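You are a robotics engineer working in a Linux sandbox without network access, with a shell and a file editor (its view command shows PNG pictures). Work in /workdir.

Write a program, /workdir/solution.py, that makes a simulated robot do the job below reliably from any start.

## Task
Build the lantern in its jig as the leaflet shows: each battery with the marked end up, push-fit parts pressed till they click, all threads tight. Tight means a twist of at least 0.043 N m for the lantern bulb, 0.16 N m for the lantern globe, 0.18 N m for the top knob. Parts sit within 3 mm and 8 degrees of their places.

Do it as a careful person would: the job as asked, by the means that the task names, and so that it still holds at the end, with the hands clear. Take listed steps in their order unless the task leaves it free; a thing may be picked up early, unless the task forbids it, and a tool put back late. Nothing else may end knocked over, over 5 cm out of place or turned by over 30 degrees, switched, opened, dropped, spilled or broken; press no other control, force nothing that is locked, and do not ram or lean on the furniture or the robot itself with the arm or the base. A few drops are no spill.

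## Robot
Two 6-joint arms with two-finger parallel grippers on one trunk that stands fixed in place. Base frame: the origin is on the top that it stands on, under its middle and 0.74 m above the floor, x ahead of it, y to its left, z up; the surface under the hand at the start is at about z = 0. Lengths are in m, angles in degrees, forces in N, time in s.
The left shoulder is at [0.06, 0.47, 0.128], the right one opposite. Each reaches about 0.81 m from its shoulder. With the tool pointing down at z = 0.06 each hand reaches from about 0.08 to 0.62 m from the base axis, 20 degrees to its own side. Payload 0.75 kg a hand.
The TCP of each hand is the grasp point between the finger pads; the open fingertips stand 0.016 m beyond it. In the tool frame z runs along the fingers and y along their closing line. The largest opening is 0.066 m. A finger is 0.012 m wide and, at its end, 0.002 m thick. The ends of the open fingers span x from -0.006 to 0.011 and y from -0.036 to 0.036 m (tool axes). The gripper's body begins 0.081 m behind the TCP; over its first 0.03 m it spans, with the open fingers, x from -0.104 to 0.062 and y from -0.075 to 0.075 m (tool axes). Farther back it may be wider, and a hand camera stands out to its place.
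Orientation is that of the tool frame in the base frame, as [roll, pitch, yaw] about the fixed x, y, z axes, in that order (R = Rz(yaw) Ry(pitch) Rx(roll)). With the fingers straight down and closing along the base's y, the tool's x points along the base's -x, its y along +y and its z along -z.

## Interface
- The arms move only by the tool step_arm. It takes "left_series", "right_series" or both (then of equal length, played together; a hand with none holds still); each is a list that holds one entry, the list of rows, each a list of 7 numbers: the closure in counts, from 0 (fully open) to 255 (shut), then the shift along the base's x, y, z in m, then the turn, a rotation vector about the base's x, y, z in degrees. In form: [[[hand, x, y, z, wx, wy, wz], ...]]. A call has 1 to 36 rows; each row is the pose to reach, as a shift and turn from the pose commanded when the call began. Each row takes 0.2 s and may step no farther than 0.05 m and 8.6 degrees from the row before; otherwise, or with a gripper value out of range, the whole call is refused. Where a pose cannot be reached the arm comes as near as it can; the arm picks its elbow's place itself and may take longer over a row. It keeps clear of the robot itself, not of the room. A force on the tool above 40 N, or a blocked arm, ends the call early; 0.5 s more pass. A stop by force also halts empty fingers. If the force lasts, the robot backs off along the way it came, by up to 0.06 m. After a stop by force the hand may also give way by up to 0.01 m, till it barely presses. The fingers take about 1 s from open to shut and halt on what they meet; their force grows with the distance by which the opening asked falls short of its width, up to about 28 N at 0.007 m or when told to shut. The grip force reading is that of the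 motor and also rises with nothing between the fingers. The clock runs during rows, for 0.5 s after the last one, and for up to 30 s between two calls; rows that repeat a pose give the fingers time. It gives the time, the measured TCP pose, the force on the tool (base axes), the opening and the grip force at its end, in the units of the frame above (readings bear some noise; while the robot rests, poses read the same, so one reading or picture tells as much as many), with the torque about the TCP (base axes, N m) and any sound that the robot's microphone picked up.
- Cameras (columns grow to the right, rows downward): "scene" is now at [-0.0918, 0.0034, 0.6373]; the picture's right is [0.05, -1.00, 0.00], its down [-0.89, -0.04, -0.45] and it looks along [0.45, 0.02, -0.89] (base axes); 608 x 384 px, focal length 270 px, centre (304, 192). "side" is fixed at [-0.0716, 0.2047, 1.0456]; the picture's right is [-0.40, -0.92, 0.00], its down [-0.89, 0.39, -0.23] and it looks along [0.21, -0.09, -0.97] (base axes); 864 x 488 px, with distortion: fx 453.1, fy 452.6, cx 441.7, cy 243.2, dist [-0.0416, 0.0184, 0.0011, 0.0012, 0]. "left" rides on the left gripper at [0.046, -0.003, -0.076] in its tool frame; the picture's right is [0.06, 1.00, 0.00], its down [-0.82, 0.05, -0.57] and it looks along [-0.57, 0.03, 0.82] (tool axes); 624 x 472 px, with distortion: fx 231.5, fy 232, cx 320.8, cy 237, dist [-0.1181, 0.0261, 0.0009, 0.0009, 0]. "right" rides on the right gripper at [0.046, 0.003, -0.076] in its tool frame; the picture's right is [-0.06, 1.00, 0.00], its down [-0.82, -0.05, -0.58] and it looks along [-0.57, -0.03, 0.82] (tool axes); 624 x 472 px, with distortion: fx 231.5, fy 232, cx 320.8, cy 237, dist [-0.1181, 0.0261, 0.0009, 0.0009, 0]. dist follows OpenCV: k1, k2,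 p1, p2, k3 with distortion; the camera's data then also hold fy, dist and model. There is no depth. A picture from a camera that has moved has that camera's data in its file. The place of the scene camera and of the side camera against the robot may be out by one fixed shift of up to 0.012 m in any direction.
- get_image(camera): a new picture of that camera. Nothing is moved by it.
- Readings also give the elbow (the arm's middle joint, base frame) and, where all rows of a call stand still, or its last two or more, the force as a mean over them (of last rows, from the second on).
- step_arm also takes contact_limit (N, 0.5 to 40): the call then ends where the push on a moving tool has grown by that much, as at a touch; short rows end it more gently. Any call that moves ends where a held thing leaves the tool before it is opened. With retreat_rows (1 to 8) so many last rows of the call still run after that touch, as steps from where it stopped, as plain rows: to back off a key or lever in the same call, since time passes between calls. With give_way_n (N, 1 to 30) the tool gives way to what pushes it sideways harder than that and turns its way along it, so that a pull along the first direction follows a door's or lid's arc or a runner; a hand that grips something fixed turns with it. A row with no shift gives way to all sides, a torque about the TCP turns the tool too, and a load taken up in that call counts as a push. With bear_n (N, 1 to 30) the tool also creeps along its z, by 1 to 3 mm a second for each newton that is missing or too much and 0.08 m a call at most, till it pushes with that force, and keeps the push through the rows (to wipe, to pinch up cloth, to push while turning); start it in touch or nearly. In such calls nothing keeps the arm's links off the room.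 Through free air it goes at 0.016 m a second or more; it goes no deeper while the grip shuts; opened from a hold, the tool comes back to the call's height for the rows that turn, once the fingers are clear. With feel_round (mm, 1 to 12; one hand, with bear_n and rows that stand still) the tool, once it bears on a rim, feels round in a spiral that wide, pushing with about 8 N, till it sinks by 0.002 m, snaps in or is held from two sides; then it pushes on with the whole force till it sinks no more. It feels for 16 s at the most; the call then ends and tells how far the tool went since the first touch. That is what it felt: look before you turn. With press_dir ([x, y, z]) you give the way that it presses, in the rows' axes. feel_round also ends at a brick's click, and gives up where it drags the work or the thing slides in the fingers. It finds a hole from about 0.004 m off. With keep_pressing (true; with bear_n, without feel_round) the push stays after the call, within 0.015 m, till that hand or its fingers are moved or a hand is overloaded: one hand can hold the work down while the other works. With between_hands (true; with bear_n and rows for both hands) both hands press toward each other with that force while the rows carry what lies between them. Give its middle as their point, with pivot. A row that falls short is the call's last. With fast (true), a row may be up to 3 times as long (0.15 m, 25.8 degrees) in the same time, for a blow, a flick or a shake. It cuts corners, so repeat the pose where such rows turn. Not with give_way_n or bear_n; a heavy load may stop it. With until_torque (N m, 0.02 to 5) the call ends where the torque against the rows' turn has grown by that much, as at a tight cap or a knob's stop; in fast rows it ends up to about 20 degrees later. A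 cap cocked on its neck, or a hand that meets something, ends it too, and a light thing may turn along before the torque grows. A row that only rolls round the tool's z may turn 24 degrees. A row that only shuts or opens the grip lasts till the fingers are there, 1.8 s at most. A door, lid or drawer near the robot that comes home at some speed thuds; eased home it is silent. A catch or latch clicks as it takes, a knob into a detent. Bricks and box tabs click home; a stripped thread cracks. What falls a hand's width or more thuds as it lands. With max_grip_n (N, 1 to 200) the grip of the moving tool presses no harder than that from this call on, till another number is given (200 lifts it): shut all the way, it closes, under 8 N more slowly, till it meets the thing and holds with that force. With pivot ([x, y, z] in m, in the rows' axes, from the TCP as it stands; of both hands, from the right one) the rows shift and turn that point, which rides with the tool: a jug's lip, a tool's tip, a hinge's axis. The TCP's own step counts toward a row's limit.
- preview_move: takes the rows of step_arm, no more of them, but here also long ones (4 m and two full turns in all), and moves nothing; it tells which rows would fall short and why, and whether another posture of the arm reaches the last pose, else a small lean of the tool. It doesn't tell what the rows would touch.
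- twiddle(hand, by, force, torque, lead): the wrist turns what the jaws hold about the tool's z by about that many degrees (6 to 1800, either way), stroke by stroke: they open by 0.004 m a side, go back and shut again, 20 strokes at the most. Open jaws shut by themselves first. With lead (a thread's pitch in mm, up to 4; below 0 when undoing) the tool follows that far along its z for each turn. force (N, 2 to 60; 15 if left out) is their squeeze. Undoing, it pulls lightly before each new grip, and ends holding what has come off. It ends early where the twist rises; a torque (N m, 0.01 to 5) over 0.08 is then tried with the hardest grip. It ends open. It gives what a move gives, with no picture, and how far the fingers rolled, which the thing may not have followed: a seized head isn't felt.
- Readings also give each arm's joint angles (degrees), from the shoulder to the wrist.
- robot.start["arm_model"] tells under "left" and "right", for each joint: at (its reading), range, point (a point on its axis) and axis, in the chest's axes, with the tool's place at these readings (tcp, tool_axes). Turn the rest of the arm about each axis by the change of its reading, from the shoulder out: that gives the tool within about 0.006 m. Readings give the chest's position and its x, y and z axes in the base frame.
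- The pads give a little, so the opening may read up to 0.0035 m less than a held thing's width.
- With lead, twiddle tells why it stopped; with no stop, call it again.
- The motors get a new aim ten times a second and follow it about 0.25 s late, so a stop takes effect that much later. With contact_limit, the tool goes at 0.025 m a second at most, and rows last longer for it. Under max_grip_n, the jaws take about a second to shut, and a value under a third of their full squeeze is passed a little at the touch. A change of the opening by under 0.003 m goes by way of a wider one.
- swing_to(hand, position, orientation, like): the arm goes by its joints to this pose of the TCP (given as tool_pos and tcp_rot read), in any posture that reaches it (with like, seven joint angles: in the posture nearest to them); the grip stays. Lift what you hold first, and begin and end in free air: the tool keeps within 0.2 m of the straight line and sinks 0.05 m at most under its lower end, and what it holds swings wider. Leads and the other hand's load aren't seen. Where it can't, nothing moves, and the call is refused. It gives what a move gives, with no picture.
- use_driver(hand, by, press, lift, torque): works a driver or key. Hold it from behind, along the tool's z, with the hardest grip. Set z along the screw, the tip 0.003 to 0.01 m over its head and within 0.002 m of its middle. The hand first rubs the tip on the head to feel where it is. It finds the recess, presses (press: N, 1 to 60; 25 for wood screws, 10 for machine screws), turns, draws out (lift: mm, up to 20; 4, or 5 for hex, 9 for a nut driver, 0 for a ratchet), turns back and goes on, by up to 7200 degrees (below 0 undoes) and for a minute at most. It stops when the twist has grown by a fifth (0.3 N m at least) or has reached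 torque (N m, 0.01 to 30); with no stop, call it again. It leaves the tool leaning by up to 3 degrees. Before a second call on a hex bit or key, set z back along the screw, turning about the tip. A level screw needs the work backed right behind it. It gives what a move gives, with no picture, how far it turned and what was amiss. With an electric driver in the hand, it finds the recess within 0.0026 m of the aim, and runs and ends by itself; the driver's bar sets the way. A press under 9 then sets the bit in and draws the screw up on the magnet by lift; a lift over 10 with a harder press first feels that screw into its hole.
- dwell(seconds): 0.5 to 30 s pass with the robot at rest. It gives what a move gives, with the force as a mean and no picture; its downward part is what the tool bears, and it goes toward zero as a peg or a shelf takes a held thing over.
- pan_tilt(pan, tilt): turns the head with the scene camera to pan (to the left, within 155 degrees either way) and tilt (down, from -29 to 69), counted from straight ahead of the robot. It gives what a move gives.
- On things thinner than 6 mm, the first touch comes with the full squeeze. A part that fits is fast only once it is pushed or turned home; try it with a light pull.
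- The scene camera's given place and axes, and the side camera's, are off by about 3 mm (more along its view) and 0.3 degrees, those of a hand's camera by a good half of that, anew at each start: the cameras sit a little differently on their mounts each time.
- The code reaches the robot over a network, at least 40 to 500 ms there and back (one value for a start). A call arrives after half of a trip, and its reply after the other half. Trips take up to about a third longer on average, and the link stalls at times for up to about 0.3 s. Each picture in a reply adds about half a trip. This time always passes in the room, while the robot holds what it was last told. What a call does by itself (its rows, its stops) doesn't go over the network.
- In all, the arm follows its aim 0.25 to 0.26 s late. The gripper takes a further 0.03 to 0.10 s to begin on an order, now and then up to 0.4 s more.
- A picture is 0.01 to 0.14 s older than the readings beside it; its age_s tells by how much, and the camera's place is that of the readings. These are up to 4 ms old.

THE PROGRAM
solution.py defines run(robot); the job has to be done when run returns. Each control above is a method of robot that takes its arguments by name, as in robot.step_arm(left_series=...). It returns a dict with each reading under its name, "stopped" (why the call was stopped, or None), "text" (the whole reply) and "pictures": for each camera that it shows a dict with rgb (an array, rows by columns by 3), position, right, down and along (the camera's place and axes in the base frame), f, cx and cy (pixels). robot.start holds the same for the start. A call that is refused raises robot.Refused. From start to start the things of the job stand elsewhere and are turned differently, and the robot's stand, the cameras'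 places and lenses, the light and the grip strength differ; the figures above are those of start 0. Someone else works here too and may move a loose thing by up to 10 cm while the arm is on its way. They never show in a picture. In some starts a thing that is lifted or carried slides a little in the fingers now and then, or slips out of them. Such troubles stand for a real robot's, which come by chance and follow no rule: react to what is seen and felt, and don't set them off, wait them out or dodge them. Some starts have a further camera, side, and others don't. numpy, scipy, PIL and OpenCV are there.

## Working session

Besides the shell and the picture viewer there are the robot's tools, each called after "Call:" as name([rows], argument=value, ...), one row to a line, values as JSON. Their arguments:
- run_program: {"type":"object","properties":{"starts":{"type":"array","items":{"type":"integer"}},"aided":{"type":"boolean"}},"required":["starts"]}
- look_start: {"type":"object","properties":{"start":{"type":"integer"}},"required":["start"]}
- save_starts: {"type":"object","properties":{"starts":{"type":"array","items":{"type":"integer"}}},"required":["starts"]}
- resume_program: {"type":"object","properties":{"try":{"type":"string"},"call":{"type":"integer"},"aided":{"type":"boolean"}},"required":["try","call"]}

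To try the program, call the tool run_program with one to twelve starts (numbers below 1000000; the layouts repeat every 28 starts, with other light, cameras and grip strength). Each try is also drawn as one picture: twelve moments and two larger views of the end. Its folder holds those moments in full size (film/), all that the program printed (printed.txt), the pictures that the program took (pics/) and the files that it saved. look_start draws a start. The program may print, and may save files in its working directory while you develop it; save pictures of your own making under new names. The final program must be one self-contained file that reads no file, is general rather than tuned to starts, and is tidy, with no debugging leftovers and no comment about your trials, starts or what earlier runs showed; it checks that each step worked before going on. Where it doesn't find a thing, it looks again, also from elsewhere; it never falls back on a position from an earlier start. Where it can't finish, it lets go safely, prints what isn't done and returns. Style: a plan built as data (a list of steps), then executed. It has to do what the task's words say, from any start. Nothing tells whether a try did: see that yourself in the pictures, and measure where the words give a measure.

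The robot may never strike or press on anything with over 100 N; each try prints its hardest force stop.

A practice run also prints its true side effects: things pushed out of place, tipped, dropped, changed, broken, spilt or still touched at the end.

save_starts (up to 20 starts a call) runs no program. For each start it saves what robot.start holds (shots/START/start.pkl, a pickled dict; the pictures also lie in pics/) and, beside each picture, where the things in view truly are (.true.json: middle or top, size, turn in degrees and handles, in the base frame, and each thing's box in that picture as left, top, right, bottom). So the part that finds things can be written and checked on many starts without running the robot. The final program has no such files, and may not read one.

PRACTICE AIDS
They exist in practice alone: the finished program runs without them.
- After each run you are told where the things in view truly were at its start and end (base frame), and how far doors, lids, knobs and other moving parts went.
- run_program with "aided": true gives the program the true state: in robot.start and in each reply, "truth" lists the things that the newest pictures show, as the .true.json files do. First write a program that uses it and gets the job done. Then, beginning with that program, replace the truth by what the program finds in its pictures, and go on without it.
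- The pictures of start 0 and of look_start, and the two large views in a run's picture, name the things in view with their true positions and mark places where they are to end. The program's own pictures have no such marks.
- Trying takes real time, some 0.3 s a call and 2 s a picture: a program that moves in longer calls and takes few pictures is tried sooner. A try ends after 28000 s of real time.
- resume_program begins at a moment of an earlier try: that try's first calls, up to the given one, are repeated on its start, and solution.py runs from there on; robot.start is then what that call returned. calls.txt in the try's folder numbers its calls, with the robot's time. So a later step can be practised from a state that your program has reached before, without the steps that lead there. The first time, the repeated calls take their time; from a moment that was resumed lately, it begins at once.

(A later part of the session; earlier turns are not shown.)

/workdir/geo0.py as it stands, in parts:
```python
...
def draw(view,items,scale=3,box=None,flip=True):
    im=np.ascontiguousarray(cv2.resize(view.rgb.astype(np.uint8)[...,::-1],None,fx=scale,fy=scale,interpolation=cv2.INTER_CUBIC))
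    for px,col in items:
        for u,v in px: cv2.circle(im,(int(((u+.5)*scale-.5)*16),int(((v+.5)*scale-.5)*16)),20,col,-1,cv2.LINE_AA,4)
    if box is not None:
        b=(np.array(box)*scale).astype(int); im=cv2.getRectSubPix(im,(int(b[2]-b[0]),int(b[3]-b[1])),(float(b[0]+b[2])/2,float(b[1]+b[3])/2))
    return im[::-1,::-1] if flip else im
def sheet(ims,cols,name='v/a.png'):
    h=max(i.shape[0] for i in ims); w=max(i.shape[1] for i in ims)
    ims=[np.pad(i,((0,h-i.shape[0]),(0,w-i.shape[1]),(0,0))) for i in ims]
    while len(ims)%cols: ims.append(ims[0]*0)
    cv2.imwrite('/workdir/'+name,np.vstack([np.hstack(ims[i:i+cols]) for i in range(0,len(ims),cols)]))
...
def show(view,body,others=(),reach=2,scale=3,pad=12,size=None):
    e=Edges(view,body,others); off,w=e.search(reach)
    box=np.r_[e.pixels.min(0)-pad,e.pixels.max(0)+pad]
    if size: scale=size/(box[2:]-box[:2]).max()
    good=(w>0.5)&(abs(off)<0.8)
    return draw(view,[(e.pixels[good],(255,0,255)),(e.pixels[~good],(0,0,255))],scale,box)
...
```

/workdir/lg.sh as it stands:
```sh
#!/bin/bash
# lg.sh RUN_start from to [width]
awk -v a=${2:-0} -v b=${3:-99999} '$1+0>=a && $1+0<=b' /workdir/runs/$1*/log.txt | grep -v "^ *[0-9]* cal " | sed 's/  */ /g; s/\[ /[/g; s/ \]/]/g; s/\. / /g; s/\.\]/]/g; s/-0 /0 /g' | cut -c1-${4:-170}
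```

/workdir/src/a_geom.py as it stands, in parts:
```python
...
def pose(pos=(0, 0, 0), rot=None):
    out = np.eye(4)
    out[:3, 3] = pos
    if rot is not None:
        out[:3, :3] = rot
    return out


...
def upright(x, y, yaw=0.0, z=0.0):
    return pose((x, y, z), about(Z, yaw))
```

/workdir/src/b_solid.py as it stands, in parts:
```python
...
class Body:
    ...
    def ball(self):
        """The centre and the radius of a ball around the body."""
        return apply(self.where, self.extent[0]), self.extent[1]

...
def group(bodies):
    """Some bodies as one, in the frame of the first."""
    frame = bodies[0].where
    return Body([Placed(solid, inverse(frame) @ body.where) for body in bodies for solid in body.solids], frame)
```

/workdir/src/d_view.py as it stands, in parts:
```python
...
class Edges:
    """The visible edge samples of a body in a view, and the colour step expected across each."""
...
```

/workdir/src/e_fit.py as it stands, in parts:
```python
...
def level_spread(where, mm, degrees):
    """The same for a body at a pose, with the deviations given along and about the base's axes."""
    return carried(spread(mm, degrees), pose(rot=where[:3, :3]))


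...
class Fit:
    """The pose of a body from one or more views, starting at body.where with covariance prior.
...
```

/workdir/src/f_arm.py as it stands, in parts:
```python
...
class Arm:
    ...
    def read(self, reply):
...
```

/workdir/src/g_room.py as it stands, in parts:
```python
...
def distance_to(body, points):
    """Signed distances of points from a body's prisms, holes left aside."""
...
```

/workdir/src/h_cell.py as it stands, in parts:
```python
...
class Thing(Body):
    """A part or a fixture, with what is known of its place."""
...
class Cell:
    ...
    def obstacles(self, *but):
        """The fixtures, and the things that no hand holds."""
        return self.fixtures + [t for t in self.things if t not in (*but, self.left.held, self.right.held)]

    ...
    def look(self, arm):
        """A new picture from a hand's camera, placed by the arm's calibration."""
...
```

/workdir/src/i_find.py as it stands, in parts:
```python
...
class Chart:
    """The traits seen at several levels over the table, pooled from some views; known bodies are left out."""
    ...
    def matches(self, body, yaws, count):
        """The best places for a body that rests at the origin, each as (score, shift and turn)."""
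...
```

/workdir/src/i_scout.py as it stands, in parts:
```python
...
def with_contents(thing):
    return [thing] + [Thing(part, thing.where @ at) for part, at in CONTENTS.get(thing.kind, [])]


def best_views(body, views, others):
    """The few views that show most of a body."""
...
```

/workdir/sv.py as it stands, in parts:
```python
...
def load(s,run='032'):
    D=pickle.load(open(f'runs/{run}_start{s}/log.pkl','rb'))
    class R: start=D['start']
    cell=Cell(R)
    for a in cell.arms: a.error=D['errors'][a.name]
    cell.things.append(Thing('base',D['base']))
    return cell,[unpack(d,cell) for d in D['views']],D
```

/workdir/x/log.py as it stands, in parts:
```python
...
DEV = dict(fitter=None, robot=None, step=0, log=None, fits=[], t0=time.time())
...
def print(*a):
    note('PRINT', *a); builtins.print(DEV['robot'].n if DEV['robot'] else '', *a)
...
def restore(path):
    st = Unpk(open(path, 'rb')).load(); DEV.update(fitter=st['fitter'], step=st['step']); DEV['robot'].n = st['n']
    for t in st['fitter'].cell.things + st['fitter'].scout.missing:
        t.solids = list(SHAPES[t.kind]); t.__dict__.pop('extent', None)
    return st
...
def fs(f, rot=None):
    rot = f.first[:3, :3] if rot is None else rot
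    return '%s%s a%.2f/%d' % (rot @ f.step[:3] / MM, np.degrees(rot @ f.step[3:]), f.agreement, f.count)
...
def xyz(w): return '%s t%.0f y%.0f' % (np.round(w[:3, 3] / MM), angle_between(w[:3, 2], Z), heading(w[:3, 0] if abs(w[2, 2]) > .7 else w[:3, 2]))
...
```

```bash
cd /workdir; ./lg.sh 034_start3 80 150 230 | grep -v "look_at\|displaced \[\]"; echo; ./lg.sh 034_start3 150 999 150 | grep "LEG\|FIND\|PRINT\|STEP\|confirm\|best\|lower"
```

```text
 81 lantern [-0.1 0.2 0][0 0 0.2] a0.89/231 seen [0.5 0.1 0.3]
 81 confirm True [0.3 -0.7 -1.5][-1.2 -0.5 -0] a0.98/54
 81 == STEP 1 battery clock 166 real 311 cpu 36
 81 LEG battery left hold 0 lean 0 cost 1.5 [410 181 0] t1 y-46 -> SEAT cpu 2
 83 sighted battery True [0.2 0 -0.1][0.3 0.1 0.2] a0.99/80
 90 hold [0.2 0.1 -1.2] [-0.1 0.1 0] a0.99/70 w 32.0
 93 hold [0.3 0.1 -1.3] [-0.4 0.2 0] a0.83/74 a0.80/74 a0.83/74 w 32.0
 93 lantern [0.2 0.1 -0][0 0 0.2] a0.82/297 seen [0.5 0 -0.2]
 95 aligned [-0.3 -0.4 38.8] F [-0.1 0.7 -6.2]
 100 lower True [1 -0.2 0.3] lags -0.1:2N 0.1:3N 0.2:2N 0.5:-1N 1.6:2N 
 103 lantern [0 -0.1 -0][0 0 0] a0.82/310 seen [0.4 -0.2 -0]
 103 confirm True [0.2 -0.9 -1.1][-0.8 0.1 -0] a1.00/57
 103 == STEP 2 battery clock 192 real 359 cpu 39
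 103 LEG battery left hold 8 lean -45 cost 5.2 [188 413 0] t0 y36 -> [78 252 16] t90 y-45 cpu 21
 105 sighted battery True [0.3 -0.1 0][-0.2 0 -0] a0.92/81
 106 >> left hand out of reach, approached as far as the arm can: row 2 (row 2: the arm would meet the robot's body; short by 0.018 m and 1.0 degrees)
 106 PRINT battery: the left arm was stopped: out of reach
 108 LEG battery left hold 7 lean -38 cost 5.5 [188 413 0] t0 y36 -> [122 208 16] t90 y135 cpu 11
 109 >> left hand out of reach, approached as far as the arm can: row 3 (row 3: the arm would meet the robot's body; short by 0.004 m and 0.0 degrees)
 109 PRINT battery: the left arm was stopped: out of reach
 111 LEG battery left hold 8 lean -45 cost 5.7 [188 413 0] t0 y36 -> [78 252 16] t90 y-45 cpu 11
 112 >> left hand out of reach, approached as far as the arm can: row 3 (row 3: the arm would meet the robot's body; short by 0.004 m and 0.0 degrees)
 112 PRINT battery: the left arm was stopped: out of reach
 114 LEG battery left hold 5 lean 60 cost 5.8 [188 413 0] t0 y-144 -> [78 252 16] t90 y-45 cpu 10
 116 sighted battery True [0.4 -0.3 0.4][0.1 -0.1 0] a0.59/61
 117 >> left hand out of reach, approached as far as the arm can: row 2 (row 2: the arm would meet the robot's body; short by 0.018 m and 3.0 degrees)
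 117 PRINT battery: the left arm was stopped: out of reach
 119 LEG battery left hold 7 lean -38 cost 6.0 [188 412 1] t0 y36 -> [122 208 16] t90 y135 cpu 9
 120 >> left hand out of reach, approached as far as the arm can: row 24 (row 24: the arm would meet the robot's body; short by 0.002 m and 6.0 degrees)
 120 PRINT battery: the left arm was stopped: out of reach
 122 LEG battery left hold 8 lean -45 cost 6.2 [188 412 1] t0 y36 -> [78 252 16] t90 y-45 cpu 12
 123 >> left hand out of reach, approached as far as the arm can: row 3 (row 3: the arm would meet the robot's body; short by 0.004 m and 0.0 degrees)
 123 PRINT battery: the left arm was stopped: out of reach
 125 LEG battery left hold 5 lean 60 cost 6.3 [188 412 1] t0 y-144 -> [78 252 16] t90 y-45 cpu 13
 127 sighted battery True [-0.2 -0.3 0.2][0 -0.1 -0] a0.58/61
 128 >> left hand out of reach, approached as far as the arm can: row 2 (row 2: the arm would meet the robot's body; short by 0.016 m and 3.0 degrees)
 128 PRINT battery: the left arm was stopped: out of reach
 130 LEG battery left hold 7 lean -38 cost 6.5 [188 412 1] t0 y36 -> [122 208 16] t90 y135 cpu 10
 131 >> left hand out of reach, approached as far as the arm can: row 23 (row 23: the arm would meet the robot's body; short by 0.002 m and 5.0 degrees)
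 131 PRINT battery: the left arm was stopped: out of reach
 133 LEG battery left hold 4 lean 52 cost 6.7 [188 412 1] t0 y-129 -> [192 18 16] t90 y135 cpu 13
 134 >> left hand out of reach, approached as far as the arm can: row 21 (row 21: the arm would meet the robot's body; short by 0.002 m and 5.0 degrees)
 134 PRINT battery: the left arm was stopped: out of reach
 136 LEG battery left hold 8 lean -45 cost 6.7 [188 412 1] t0 y36 -> [78 252 16] t90 y-45 cpu 13
 137 >> left hand out of reach, approached as far as the arm can: row 20 (row 20: the arm would meet the robot's body; short by 0.003 m and 7.0 degrees)
 137 PRINT battery: the left arm was stopped: out of reach
 139 LEG battery left hold 5 lean 60 cost 6.8 [188 412 1] t0 y-144 -> [78 252 16] t90 y-45 cpu 13
 141 sighted battery True [0 0 0.1][0 0 0] a0.56/61
 142 >> left hand out of reach, approached as far as the arm can: row 2 (row 2: the arm would meet the robot's body; short by 0.017 m and 2.0 degrees)
 142 PRINT battery: the left arm was stopped: out of reach
 144 LEG battery left hold 6 lean -15 cost 6.9 [188 412 1] t0 y-24 -> [170 40 0] t0 y-15 cpu 13
 146 sighted battery True [-0.4 0.2 -0.2][-0.2 -0.6 -0.3] a1.00/74

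 160 lower True [-0.1 0.5 -1.8] lags -0.9:1N 1.5:2N 
 163 LEG battery right hold 8 lean -45 cost 5.5 [168 40 -0] t0 y-40 -> [148 62 16] t90 y-45 cpu 13
 183 lower True [-0.7 0.8 0.8] lags 0.9:1N 3.1:3N 
 186 LEG battery left hold 13 lean 52 cost 2.7 [147 61 16] t90 y-45 -> SEAT cpu 1
 212 lower True [0.1 -0.8 -0.3] lags 0.1:1N 0.0:0N 0.7:2N 1.4:-0N 1.6:2N 2.7:2N 
 221 FIND ['battery'] [323 134.8 71.4]
 225 best battery None cpu 2
 229 best battery None cpu 2
 235 best battery None cpu 3
 243 best battery None cpu 2
 255 best battery None cpu 2
 270 best battery None cpu 3
 270 confirm False [3.4 -4.2 0][0 0 0] a0.06/255
 270 PRINT Stopped: the battery could not be fitted
 271 PRINT steps done 2 clock 682 real 1198 cpu 250
```

```bash
cd /workdir && ./lg.sh 034_start2 150 190 260 | grep -v "look_at\|displaced \[\]"; ./lg.sh 034_start2 40 80 100 | grep "None\|missing"
```

```text
 152 aligned [0 -0.9 2.6] F [0.2 -0.8 -0.3]
 154 lower True [-0.4 -0.6 -0.5] lags 1.3:0N 1.9:0N 
 157 sighted battery True [-0.1 -0.2 -0.6][-0.2 0.2 -0.2] a0.87/80
 157 LEG battery left hold 16 lean -38 cost 2.5 [122 302 16] t90 y-135 -> SEAT cpu 1
 159 sighted battery True [1.4 0.1 0][0 0 -0.2] a0.70/82
 162 >> left hand out of reach, approached as far as the arm can: row 2 (row 2: the arm would meet the robot's body; short by 0.012 m and 0.0 degrees)
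 162 PRINT battery: the left arm was stopped: out of reach
 164 LEG battery left hold 13 lean 52 cost 2.9 [123 302 16] t90 y-135 -> SEAT cpu 1
 166 sighted battery True [-0.9 -0.7 -0.4][-0.1 0.1 0.3] a0.74/79
 170 >> left hand out of reach, approached as far as the arm can: row 1 (row 1: the arm would meet the robot's body; short by 0.004 m and 1.0 degrees)
 170 PRINT battery: the left arm was stopped: out of reach
 172 LEG battery left hold 13 lean 52 cost 3.4 [122 301 15] t90 y-135 -> SEAT cpu 11
 174 sighted battery True [-0.5 -0.1 -0.6][0 0 -0.2] a0.75/82
 177 >> left hand out of reach, approached as far as the arm can: row 2 (row 2: the arm would meet the robot's body; short by 0.004 m and 0.0 degrees)
 177 PRINT battery: the left arm was stopped: out of reach
 179 LEG battery left hold 4 lean 52 cost 4.8 [122 301 15] t90 y-135 -> [168 308 16] t90 y45 cpu 12
 181 sighted battery True [-0.2 0.2 -0.2][0 0 -0] a0.95/80
 187 hold [0 0.5 0.4] [-0.5 0.7 0.4] a0.79/62 a0.74/71 a0.73/71 w 31.6
 189 hold [-0.2 0.8 1.1] [-0.4 1.3 0.3] a0.78/63 a0.83/64 a0.83/64 w 31.6
 54 best tube None cpu 1
 59 best tube None cpu 1
 67 best tube None cpu 1
 79 best tube None cpu 1
 79 missing ['tube']
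```

```bash
cd /workdir && ls runs/034_start1/pics | head -4; head -c 600 runs/034_start1/pics/$(ls runs/034_start1/pics | grep left.json | head -1); cat > rp.py <<'EOF'
# offline replay helpers
from geo0 import *
import json,os
exec(compile(open('/workdir/src/z_run.py').read(),'z','exec')); exec(compile(open('/workdir/x/log.py').read(),'log','exec'))
import builtins; print=builtins.print
NAMES = dict(battery='large battery', disc='contact disc', cone='reflector cone', tube='diffuser tube', gasket='globe gasket', hood='lantern hood', washer='sealing washer', cover='battery cover',
             button='switch button', bulb='lantern bulb', globe='lantern globe', bar='guard bar', knob='top knob', handle='carrying handle', rack='bar holder', stand='handle', base='lantern tub', leaflet='lantern leaflet')
class Fake(Proxy):
    offline=1
    def __init__(s): s.n=0; s.clock=0; s.truth=None; s.Refused=KeyError
    def get_image(s,camera): return dict(pictures={camera:picture(s.run,s.n,camera)})
def picture(run,n,cam):
    f=f'/workdir/runs/{run}/pics/{n:03d}_{cam}'; d=json.load(open(f+'.json')); d['rgb']=cv2.imread(f+'.png')[...,::-1]; return d
def state(run,name):
    DEV['robot']=r=Fake(); r.run=run; st=restore(f'/workdir/runs/{run}/snap/{name}.pkl'); r.truth=st['truth']; return st['fitter']
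def looks(run): return sorted(int(f[:4]) for f in os.listdir(f'/workdir/runs/{run}/snap') if f[0].isdigit())
def at(run,n,errors=None):
    """fitter as at look n, and that view"""
    F=state(run,'%04d'%n); cam=[c for c in ('left','right') if os.path.exists(f'/workdir/runs/{run}/pics/{n:03d}_{c}.png')][0]
    if errors:
        for a in F.cell.arms: a.error=errors[a.name]
    return F,F.cell.look(getattr(F.cell,cam))
def survey(run):
    F=state(run,'step00'); end=DEV['robot'].n; E={a.name:a.error for a in F.cell.arms}
    views=[at(run,n,E)[1] for n in looks(run) if n<=end]
    return state(run,'step00'),views
def crop(v,body,others=(),size=300,pad=14):
    e=Edges(v,body,others)
    if len(e)<2: return [np.zeros((9,9,3),np.uint8)]*2
    box=np.r_[e.pixels.min(0)-pad,e.pixels.max(0)+pad]
    return [draw(v,[],size/(box[2:]-box[:2]).max(),box),show(v,body,others,size=size,pad=pad)]
EOF
cat > t8.py <<'EOF'
from rp import *
ims=[]
for run,kind,c in (('034_start1','rack',(.36,-.09,6)),('034_start2','tube',(.307,-.127,0))):
    F,views=survey(run); o=F.cell.obstacles(); ch=Chart(views,o)
    print(run,len(views),[(t.kind,np.round(t.where[:2,3]*1000)) for t in F.cell.things if np.linalg.norm(t.where[:2,3]-c[:2])<.2])
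    for a,w in ch.matches(Thing(kind,pose()),range(0,180,10) if kind=='rack' else [0],4):
        b=group(with_contents(Thing(kind,w))); vs=best_views(b,views,o); f=Fit(b,vs,level_spread(w,(4,4,.5),(.3,.3,5)),o,reaches=(8,5,3,2))
        print('  %.2f'%a,xyz(w),fs(f),[getattr(x,'kind','fix') for x in o if distance_to(x,b.ball[0])<0])
    b=group(with_contents(Thing(kind,upright(*c))))
    for v in best_views(b,views,o): ims+=crop(v,b,o,230)
sheet(ims,6)
EOF
python3 t8.py
```

```text
000_left.json
000_left.png
000_right.json
000_right.png
{"position": [0.2253, 0.315, 0.409], "right": [-0.0607, 0.9981, 0.0045], "down": [0.8201, 0.0473, 0.5701], "along": [0.5689, 0.0384, -0.8216], "f": 231.5, "cx": 320.8, "cy": 237.0, "fy": 232.0, "dist": [-0.1181, 0.0261, 0.0009, 0.0009, 0], "model": "radial", "age_s": 0.033}Traceback (most recent call last):
  File "/workdir/t8.py", line 4, in <module>
    F,views=survey(run); o=F.cell.obstacles(); ch=Chart(views,o)
            ~~~~~~^^^^^
  File "/workdir/rp.py", line 25, in survey
    views=[at(run,n,E)[1] for n in looks(run) if n<=end]
           ~~^^^^^^^^^
  File "/workdir/rp.py", line 19, in at
    F=state(run,'%04d'%n); cam=[c for c in ('left','right') if os.path.exists(f'/workdir/runs/{run}/pics/{n:03d}_{c}.png')][0]
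                               ~~~~~~~~~~~~~~~~~~~~~~~~~~~~~~~~~~~~~~~~~~~~~~~~~~~~~~~~~~~~~~~~~~~~~~~~~~~~~~~~~~~~~~~~~~~~^^^
IndexError: list index out of range
```

```bash
cd /workdir && ls runs/034_start1/pics | grep png | tr '\n' ' ' | cut -c1-900; echo; ls runs/034_start1/snap | tr '\n' ' ' | cut -c1-500; echo; ls runs/034_start1/pics | wc -l; ls runs/034_start4/pics | grep png | tr '\n' ' '| cut -c1-600
```

```text
000_left.png 000_right.png 000_scene.png 000_side.png 001_scene.png 005_left.png 007_left.png 010_left.png 012_left.png 016_left.png 018_left.png 021_left.png 023_left.png 027_right.png 030_right.png 033_right.png 035_right.png 038_right.png 040_right.png 043_right.png 045_right.png 048_right.png 050_right.png 054_left.png 056_left.png 059_left.png 063_right.png 066_right.png 070_left.png 074_right.png 078_left.png 082_right.png 085_left.png 088_left.png 091_right.png 095_left.png 097_left.png 100_left.png 107_left.png 111_left.png 124_left.png 126_left.png 135_left.png 138_left.png 153_left.png 156_left.png 163_left.png 165_left.png 176_left.png 187_left.png 190_left.png 193_left.png 195_left.png 205_left.png 207_left.png 213_left.png 216_left.png 222_left.png 224_left.png 231_left.png 234_left.png 241_left.png 243_left.png 251_left.png 254_left.png 260_left.png 262_left.png 270_left.pn

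0004.pkl 0006.pkl 0008.pkl 0010.pkl 0012.pkl 0014.pkl 0016.pkl 0018.pkl 0021.pkl 0023.pkl 0025.pkl 0027.pkl 0029.pkl 0031.pkl 0033.pkl 0035.pkl 0037.pkl 0039.pkl 0042.pkl 0044.pkl 0046.pkl 0049.pkl 0051.pkl 0054.pkl 0057.pkl 0060.pkl 0063.pkl 0066.pkl 0068.pkl 0071.pkl 0074.pkl 0076.pkl 0078.pkl 0085.pkl 0088.pkl 0100.pkl 0102.pkl 0110.pkl 0113.pkl 0127.pkl 0129.pkl 0136.pkl 0138.pkl 0148.pkl 0157.pkl 0160.pkl 0162.pkl 0164.pkl 0173.pkl 0175.pkl 0181.pkl 0183.pkl 0189.pkl 0191.pkl 0198.pkl 0200.

192
000_left.png 000_right.png 000_scene.png 000_side.png 001_scene.png 005_left.png 008_left.png 011_left.png 013_left.png 016_left.png 018_left.png 021_left.png 023_left.png 027_right.png 030_right.png 032_right.png 035_right.png 037_right.png 040_right.png 042_right.png 045_right.png 048_right.png 050_right.png 054_left.png 056_left.png 059_left.png 063_right.png 067_left.png 071_right.png 074_right.png 077_right.png 081_left.png 083_left.png 086_left.png 094_left.png 098_left.png 111_left.png 113_left.png 125_left.png 127_left.png 142_left.png 145_left.png 153_left.png 155_left.png 164_left.pn
```

```bash
cd /workdir && python3 - <<'EOF'
p='rp.py'; s=open(p).read()
s=s.replace("""    def get_image(s,camera): return dict(pictures={camera:picture(s.run,s.n,camera)})
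def picture(run,n,cam):
    f=f'/workdir/runs/{run}/pics/{n:03d}_{cam}'; d=""","""    def get_image(s,camera): return dict(pictures={camera:picture(s.run,s.n)})
def pic_name(run,n):
    fs_=sorted((int(f.split('_')[0]),f[:-4]) for f in os.listdir(f'/workdir/runs/{run}/pics') if f.endswith(('left.png','right.png')))
    L=looks(run); return fs_[len(fs_)-len(L)+L.index(n)][1]
def picture(run,n):
    f=f'/workdir/runs/{run}/pics/'+pic_name(run,n); d=""")
s=s.replace("cam=[c for c in ('left','right') if os.path.exists(f'/workdir/runs/{run}/pics/{n:03d}_{c}.png')][0]","cam=pic_name(run,n).split('_')[1]")
open(p,'w').write(s)
EOF
python3 t8.py
```

```text
034_start1 32 [('stand', array([ 432., -126.])), ('handle', array([ 432., -126.])), ('leaflet', array([490.,  49.])), ('button', array([ 451., -255.])), ('bulb', array([200.,  -4.])), ('tube', array([ 261., -244.]))]
  0.82 [364. -94.   0.] t0 y10 [-0.9  1.2  1.1][ 0.  -0.1 -1.1] a0.45/712 []
  0.80 [361. -73.   0.] t0 y10 [ 1.6 -1.6  0. ][ 0.   0.5 -2.4] a0.22/707 []
  0.80 [ 367. -115.    0.] t0 y10 [-0.4  5.   0.2][1.5 0.1 0.3] a0.23/794 []
  0.76 [358. -52.   0.] t0 y10 [-0.9  4.1 -0.8][ 0.7 -0.7  2.3] a0.33/749 []
034_start2 32 [('rack', array([387., -95.])), ('bar', array([395., -50.])), ('bar', array([387., -95.])), ('bar', array([ 380., -139.])), ('bar', array([ 372., -184.])), ('stand', array([483., -52.])), ('handle', array([483., -52.])), ('battery', array([250., -46.])), ('washer', array([ 186., -256.])), ('knob', array([ 289., -191.])), ('cone', array([ 478., -189.])), ('button', array([221.,  42.]))]
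  0.70 [433. 503.   0.] t0 y0 [-5.8  1.3  0.1][0.  0.1 0. ] a0.07/289 []
  0.69 [481. 503.   0.] t0 y0 [-4.2  4.6  0.6][ 0. -0. -0.] a0.02/307 []
  0.69 [457. 482.   0.] t0 y0 [-12.4 -12.   -0.6][ 0.1 -0.1 -0. ] a0.11/291 []
  0.68 [184. 509.   0.] t0 y0 [-2.4 -2.8  0.4][ 0. -0.  0.] a0.09/295 []
```

View /workdir/v/a.png

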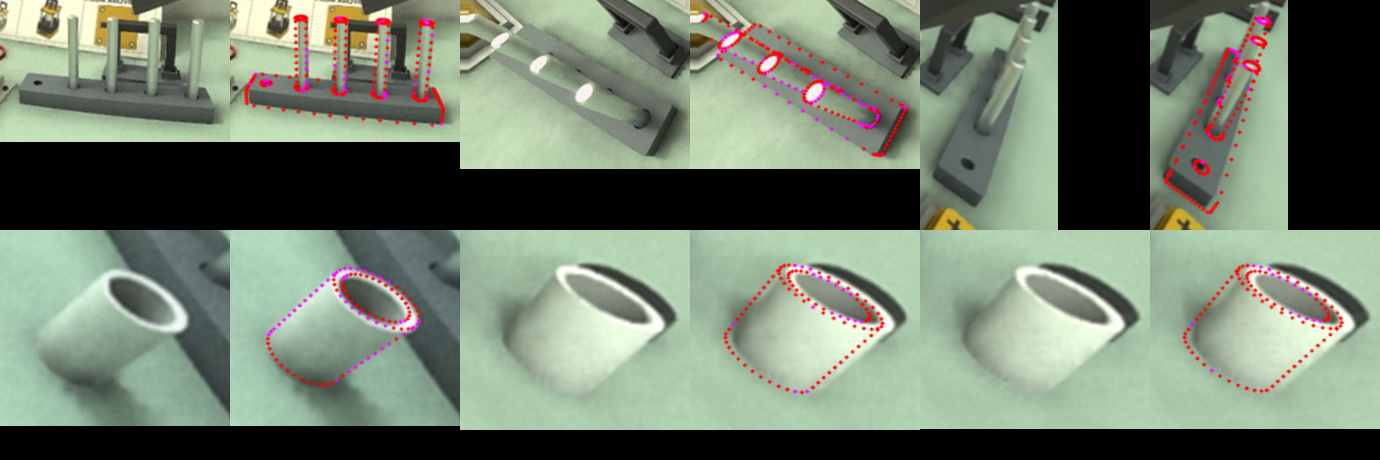

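```bash
cd /workdir; ls; wc -l src/*.py
```

```text
__pycache__
build.py
dev.py
g1.py
g2.py
g3.py
gb.py
geo0.py
id1.py
kin0.py
lg.sh
mk.sh
off.py
ortho0.py
pics
pr.sh
rp.py
runs
shots
smoke.py
solution.py
src
src_old
start0
sv.py
t.py
t2.py
t3.py
t4.py
t5.py
t6.py
t7.py
t8.py
t9.py
t_route.py
v
vw.py
x
    87 src/a_geom.py
   233 src/b_solid.py
   125 src/c_parts.py
   140 src/d_view.py
    94 src/e_fit.py
   211 src/f_arm.py
    73 src/g_room.py
   205 src/h_cell.py
   138 src/i_find.py
   227 src/i_scout.py
   154 src/j_route.py
   157 src/k_leg.py
    94 src/l_screw.py
   150 src/m_fitter.py
    36 src/z_run.py
  2124 total
```

```bash
cd /workdir; cat src/a_geom.py src/b_solid.py
```

```text
import re
from collections import Counter, namedtuple
from copy import copy
from functools import cached_property
from itertools import product

import cv2
import numpy as np
from scipy.sparse.csgraph import shortest_path
from scipy.spatial import ConvexHull
from scipy.spatial.distance import cdist
from scipy.spatial.transform import Rotation

MM = 0.001
X, Y, Z = np.eye(3)


# ---------------------------------------------------------------- poses

def unit(v):
    return v / np.maximum(np.linalg.norm(v, axis=-1, keepdims=True), 1e-12)


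def turn(rotvec):
    return cv2.Rodrigues(np.asarray(rotvec, float))[0]


def turn_of(rot):
    return Rotation.from_matrix(rot).as_rotvec()


def about(axis, degrees):
    return turn(np.asarray(axis) * np.radians(degrees))


def pose(pos=(0, 0, 0), rot=None):
    out = np.eye(4)
    out[:3, 3] = pos
    if rot is not None:
        out[:3, :3] = rot
    return out


def inverse(t):
    return pose(-t[:3, :3].T @ t[:3, 3], t[:3, :3].T)


def apply(t, points):
    return np.asarray(points) @ t[:3, :3].T + t[:3, 3]


def shifted(t, shift):
    return pose(t[:3, 3] + shift, t[:3, :3])


def nudged(t, step):
    """The pose moved by a shift and a rotation vector given in its own axes."""
    return t @ pose(step[:3], turn(step[3:]))


def gap(start, end):
    """The step with which nudged() takes one pose to another."""
    rel = inverse(start) @ end
    return np.r_[rel[:3, 3], turn_of(rel[:3, :3])]


def swing(a, b):
    """The least rotation that takes direction a to direction b."""
    axis = np.cross(a, b)
    return turn(unit(axis) * np.arctan2(np.linalg.norm(axis), a @ b))


def angle_between(a, b):
    return np.degrees(np.arccos(np.clip(unit(a) @ unit(b), -1, 1)))


def heading(v):
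    return np.degrees(np.arctan2(v[1], v[0]))


def wrap(degrees, period=360):
    return (degrees + period / 2) % period - period / 2


def upright(x, y, yaw=0.0, z=0.0):
    return pose((x, y, z), about(Z, yaw))


# ---------------------------------------------------------------- shapes

# The last three stand for polished metal, which may show any colour.
COLOURS = {
    'table': (165, 205, 170), 'yellow': (225, 175, 35), 'ochre': (170, 125, 20), 'well': (95, 65, 12),
    'black': (58, 58, 56), 'pit': (22, 22, 22), 'white': (228, 230, 215), 'chalk': (170, 175, 160),
    'steel': (170, 175, 168), 'red': (175, 45, 40), 'blue': (40, 90, 170), 'orange': (180, 75, 45),
    'green': (40, 100, 55), 'gold': (225, 220, 130), 'cream': (228, 222, 150), 'slate': (85, 95, 100),
    'finger': (40, 40, 36), 'glass': (140, 165, 145), 'mirror': (190, 190, 185), 'any': (150, 170, 150),
    'gloom': (90, 100, 90)}
COLOUR_ID = {name: i for i, name in enumerate(COLOURS)}
PALETTE = np.array(list(COLOURS.values()), float)


def disc_span(origin, rays, at, radius):
    """Where rays enter and leave an endless upright cylinder."""
    off = origin[:2] - at
    a = np.maximum(rays[:, 0] ** 2 + rays[:, 1] ** 2, 1e-12)
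    b = rays[:, :2] @ off / a
    square = b * b - (off @ off - radius * radius) / a
    half = np.sqrt(np.maximum(square, 0))
    return np.where(square > 0, -b - half, np.inf), np.where(square > 0, -b + half, -np.inf)


def slab_span(origin, rays, axis, low, high):
    speed = np.where(np.abs(rays[:, axis]) < 1e-12, 1e-12, rays[:, axis])
    a, b = (low - origin[axis]) / speed, (high - origin[axis]) / speed
    return np.minimum(a, b), np.maximum(a, b)


def box_span(origin, rays, at, half):
    x0, x1 = slab_span(origin, rays, 0, at[0] - half[0], at[0] + half[0])
    y0, y1 = slab_span(origin, rays, 1, at[1] - half[1], at[1] + half[1])
    return np.maximum(x0, y0), np.minimum(x1, y1)


def line(a, b, count):
    steps = (np.arange(count)[:, None] + 0.5) / count
    return a + (b - a) * steps, np.tile(unit(b - a), (count, 1))


class Outline:
    """A circle (size is a radius) or a rectangle (size is two half sides); lengths in mm."""

    def __init__(self, size, at=(0, 0), corner=0.0):
        self.round = np.ndim(size) == 0
        self.size, self.at, self.corner = np.array(size) * MM, np.array(at) * MM, corner * MM

    def span(self, origin, rays):
        return (disc_span if self.round else box_span)(origin, rays, self.at, self.size)

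    def rim(self, z):
        centre = np.r_[self.at, z]
        if self.round:
            count = 20 if self.size < 7.7 * MM else 32 if self.size < 20.5 * MM else 48
            angle = np.arange(count) * 2 * np.pi / count
            ring = np.c_[np.cos(angle), np.sin(angle), 0 * angle]
            return [(centre + self.size * ring, np.cross(Z, ring))]
        sides = []
        for along, across in ((0, 1), (1, 0)):
            run = np.eye(3)[along] * (self.size[along] - self.corner)
            count = 3 if self.size[along] < 12.3 * MM else 12
            for sign in (-1, 1):
                middle = centre + sign * np.eye(3)[across] * self.size[across]
                sides.append(line(middle - run, middle + run, count))
        return sides

    def flanks(self, eye, z0, z1):
        count = 2 if z1 - z0 < 9.3 * MM else 5 if z1 - z0 < 30.7 * MM else 12
        if self.round:
            off = eye[:2] - self.at
            spread = np.arccos(min(self.size / np.linalg.norm(off), 1.0))
            angles = np.arctan2(off[1], off[0]) + np.array([-spread, spread])
            feet = self.at + self.size * np.c_[np.cos(angles), np.sin(angles)]
        elif self.corner > 1.2 * MM:
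            feet = []
        else:
            feet = self.at + self.size * np.array([(1, 1), (1, -1), (-1, 1), (-1, -1)])
        return [line(np.r_[foot, z0], np.r_[foot, z1], count) for foot in feet]


class Prism:
    """An outline drawn out from z0 to z1 (mm), with holes: (outline, z0, z1, colour).

    edges names those worth measuring: top rim, bottom rim, flanks, holes.
    """

    def __init__(self, outline, z0, z1, top, side=None, holes=(), edges='tbfh', trust=1.0):
        self.outline, self.z0, self.z1 = outline, z0 * MM, z1 * MM
        self.top, self.side = COLOUR_ID[top], COLOUR_ID[side or top]
        self.holes = [(o, a * MM, b * MM, COLOUR_ID[c]) for o, a, b, c in holes]
        self.wanted, self.trust = edges, trust
        self.ball = np.r_[outline.at, (z0 + z1) / 2 * MM], np.hypot(np.linalg.norm(outline.size), (z1 - z0) / 2 * MM)

    def walls(self, origin, rays):
        return self.outline.span(origin, rays)

    def cast(self, origin, rays):
        cap, cap_out = slab_span(origin, rays, 2, self.z0, self.z1)
        wall, wall_out = self.walls(origin, rays)
        near, far = np.maximum(cap, wall), np.minimum(cap_out, wall_out)
        colour = np.where(cap >= wall, self.top, self.side)
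        for outline, z0, z1, inside in self.holes:
            a0, a1 = slab_span(origin, rays, 2, z0 - 1e-6, z1 + 1e-6)
            b0, b1 = outline.span(origin, rays)
            through = (np.maximum(a0, b0) <= near) & (near < np.minimum(a1, b1))
            near = np.where(through, np.minimum(a1, b1), near)
            colour = np.where(through, inside, colour)
        return np.where((near < far) & (near > 0), near, np.inf), colour

    def edges(self, eye):
        out = []
        if 't' in self.wanted:
            out += self.outline.rim(self.z1)
        if 'b' in self.wanted:
            out += self.outline.rim(self.z0)
        if 'f' in self.wanted:
            out += self.outline.flanks(eye, self.z0, self.z1)
        if 'h' in self.wanted:
            for outline, z0, z1, _ in self.holes:
                out += outline.rim(z1) if z1 >= self.z1 else []
                out += outline.rim(z0) if z0 <= self.z0 else []
        return out


class Taper(Prism):
    """A cone's frustum with the radius r0 at z0 and r1 at z1."""

    def __init__(self, r0, r1, z0, z1, top, side=None, **options):
        super().__init__(Outline(max(r0, r1)), z0, z1, top, side, **options)
        self.ends = Outline(r0), Outline(r1)
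        self.slope = (r1 - r0) / (z1 - z0)

    def walls(self, origin, rays):
        radius, growth = self.ends[0].size + self.slope * (origin[2] - self.z0), self.slope * rays[:, 2]
        a = rays[:, 0] ** 2 + rays[:, 1] ** 2 - growth ** 2
        a = np.where(np.abs(a) < 1e-12, 1e-12, a)
        b = (rays[:, :2] @ origin[:2] - radius * growth) / a
        square = b * b - (origin[:2] @ origin[:2] - radius ** 2) / a
        low, high = -b - np.sqrt(np.abs(square)), -b + np.sqrt(np.abs(square))
        near = np.where(a > 0, np.where(square > 0, low, np.inf), np.where(growth > 0, high, -np.inf))
        return near, np.where(a > 0, high, np.where(growth > 0, np.inf, low))

    def edges(self, eye):
        out = self.ends[1].rim(self.z1) * ('t' in self.wanted) + self.ends[0].rim(self.z0) * ('b' in self.wanted)
        return out + [rim for outline, _, z1, _ in self.holes for rim in outline.rim(z1) if 'h' in self.wanted]


class Body:
    """A list of solids at a pose in the base frame."""

    def __init__(self, solids, where):
        self.solids, self.where = solids, where

    @cached_property
    def extent(self):
        centres, radii = map(np.array, zip(*(solid.ball for solid in self.solids)))
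        middle = ((centres - radii[:, None]).min(axis=0) + (centres + radii[:, None]).max(axis=0)) / 2
        return middle, (np.linalg.norm(centres - middle, axis=1) + radii).max()

    @property
    def ball(self):
        """The centre and the radius of a ball around the body."""
        return apply(self.where, self.extent[0]), self.extent[1]

    def cast(self, origin, rays):
        origin, rays = apply(inverse(self.where), origin), rays @ self.where[:3, :3]
        return nearest_hit(self.solids, origin, rays)

    def edges(self, eye):
        """Edge samples in the body's own frame: points, tangents, trust and edge number."""
        eye = apply(inverse(self.where), eye)
        runs = [(p, t, solid.trust) for solid in self.solids for p, t in solid.edges(eye)]
        return (np.vstack([p for p, _, _ in runs]), np.vstack([t for _, t, _ in runs]),
                np.concatenate([np.full(len(p), w) for p, _, w in runs]),
                np.concatenate([np.full(len(p), i) for i, (p, _, _) in enumerate(runs)]))


def meet_ball(origin, rays, centre, radius):
    square = (centre - origin) @ (centre - origin) - radius ** 2
    return rays @ (centre - origin) > (np.sqrt(square) if square > 0 else -np.inf)


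def nearest_hit(things, origin, rays):
    """How far each ray gets, and the colour that it meets."""
    depth, colour = np.full(len(rays), np.inf), np.full(len(rays), COLOUR_ID['table'])
    for thing in things:
        near = np.flatnonzero(meet_ball(origin, rays, *thing.ball))
        if len(near):
            d, c = thing.cast(origin, rays[near])
            colour[near] = np.where(d < depth[near], c, colour[near])
            depth[near] = np.minimum(d, depth[near])
    return depth, colour


class Placed:
    """A solid at a pose within a larger body."""

    def __init__(self, solid, where):
        self.body, self.trust = Body([solid], where), solid.trust
        self.cast, self.ball = self.body.cast, self.body.ball

    def edges(self, eye):
        where = self.body.where
        return [(apply(where, p), t @ where[:3, :3].T) for p, t in self.body.solids[0].edges(apply(inverse(where), eye))]


class Hull:
    """The convex hull of some points (mm); it only hides things."""

    def __init__(self, points, colour):
        points = np.array(points) * MM
        self.planes = np.unique(ConvexHull(points).equations.round(9), axis=0)
        self.ball = points.mean(axis=0), np.linalg.norm(points - points.mean(axis=0), axis=1).max()
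        self.colour, self.trust = COLOUR_ID[colour], 0.0

    def cast(self, origin, rays):
        speed = rays @ self.planes[:, :3].T
        speed = np.where(np.abs(speed) < 1e-12, 1e-12, speed)
        t = -(self.planes[:, :3] @ origin + self.planes[:, 3]) / speed
        near = np.where(speed < 0, t, -np.inf).max(axis=1)
        far = np.where(speed > 0, t, np.inf).min(axis=1)
        return np.where((near < far) & (far > 0), np.maximum(near, 0), np.inf), np.full(len(rays), self.colour)

    def edges(self, eye):
        return []


def group(bodies):
    """Some bodies as one, in the frame of the first."""
    frame = bodies[0].where
    return Body([Placed(solid, inverse(frame) @ body.where) for body in bodies for solid in body.solids], frame)
```

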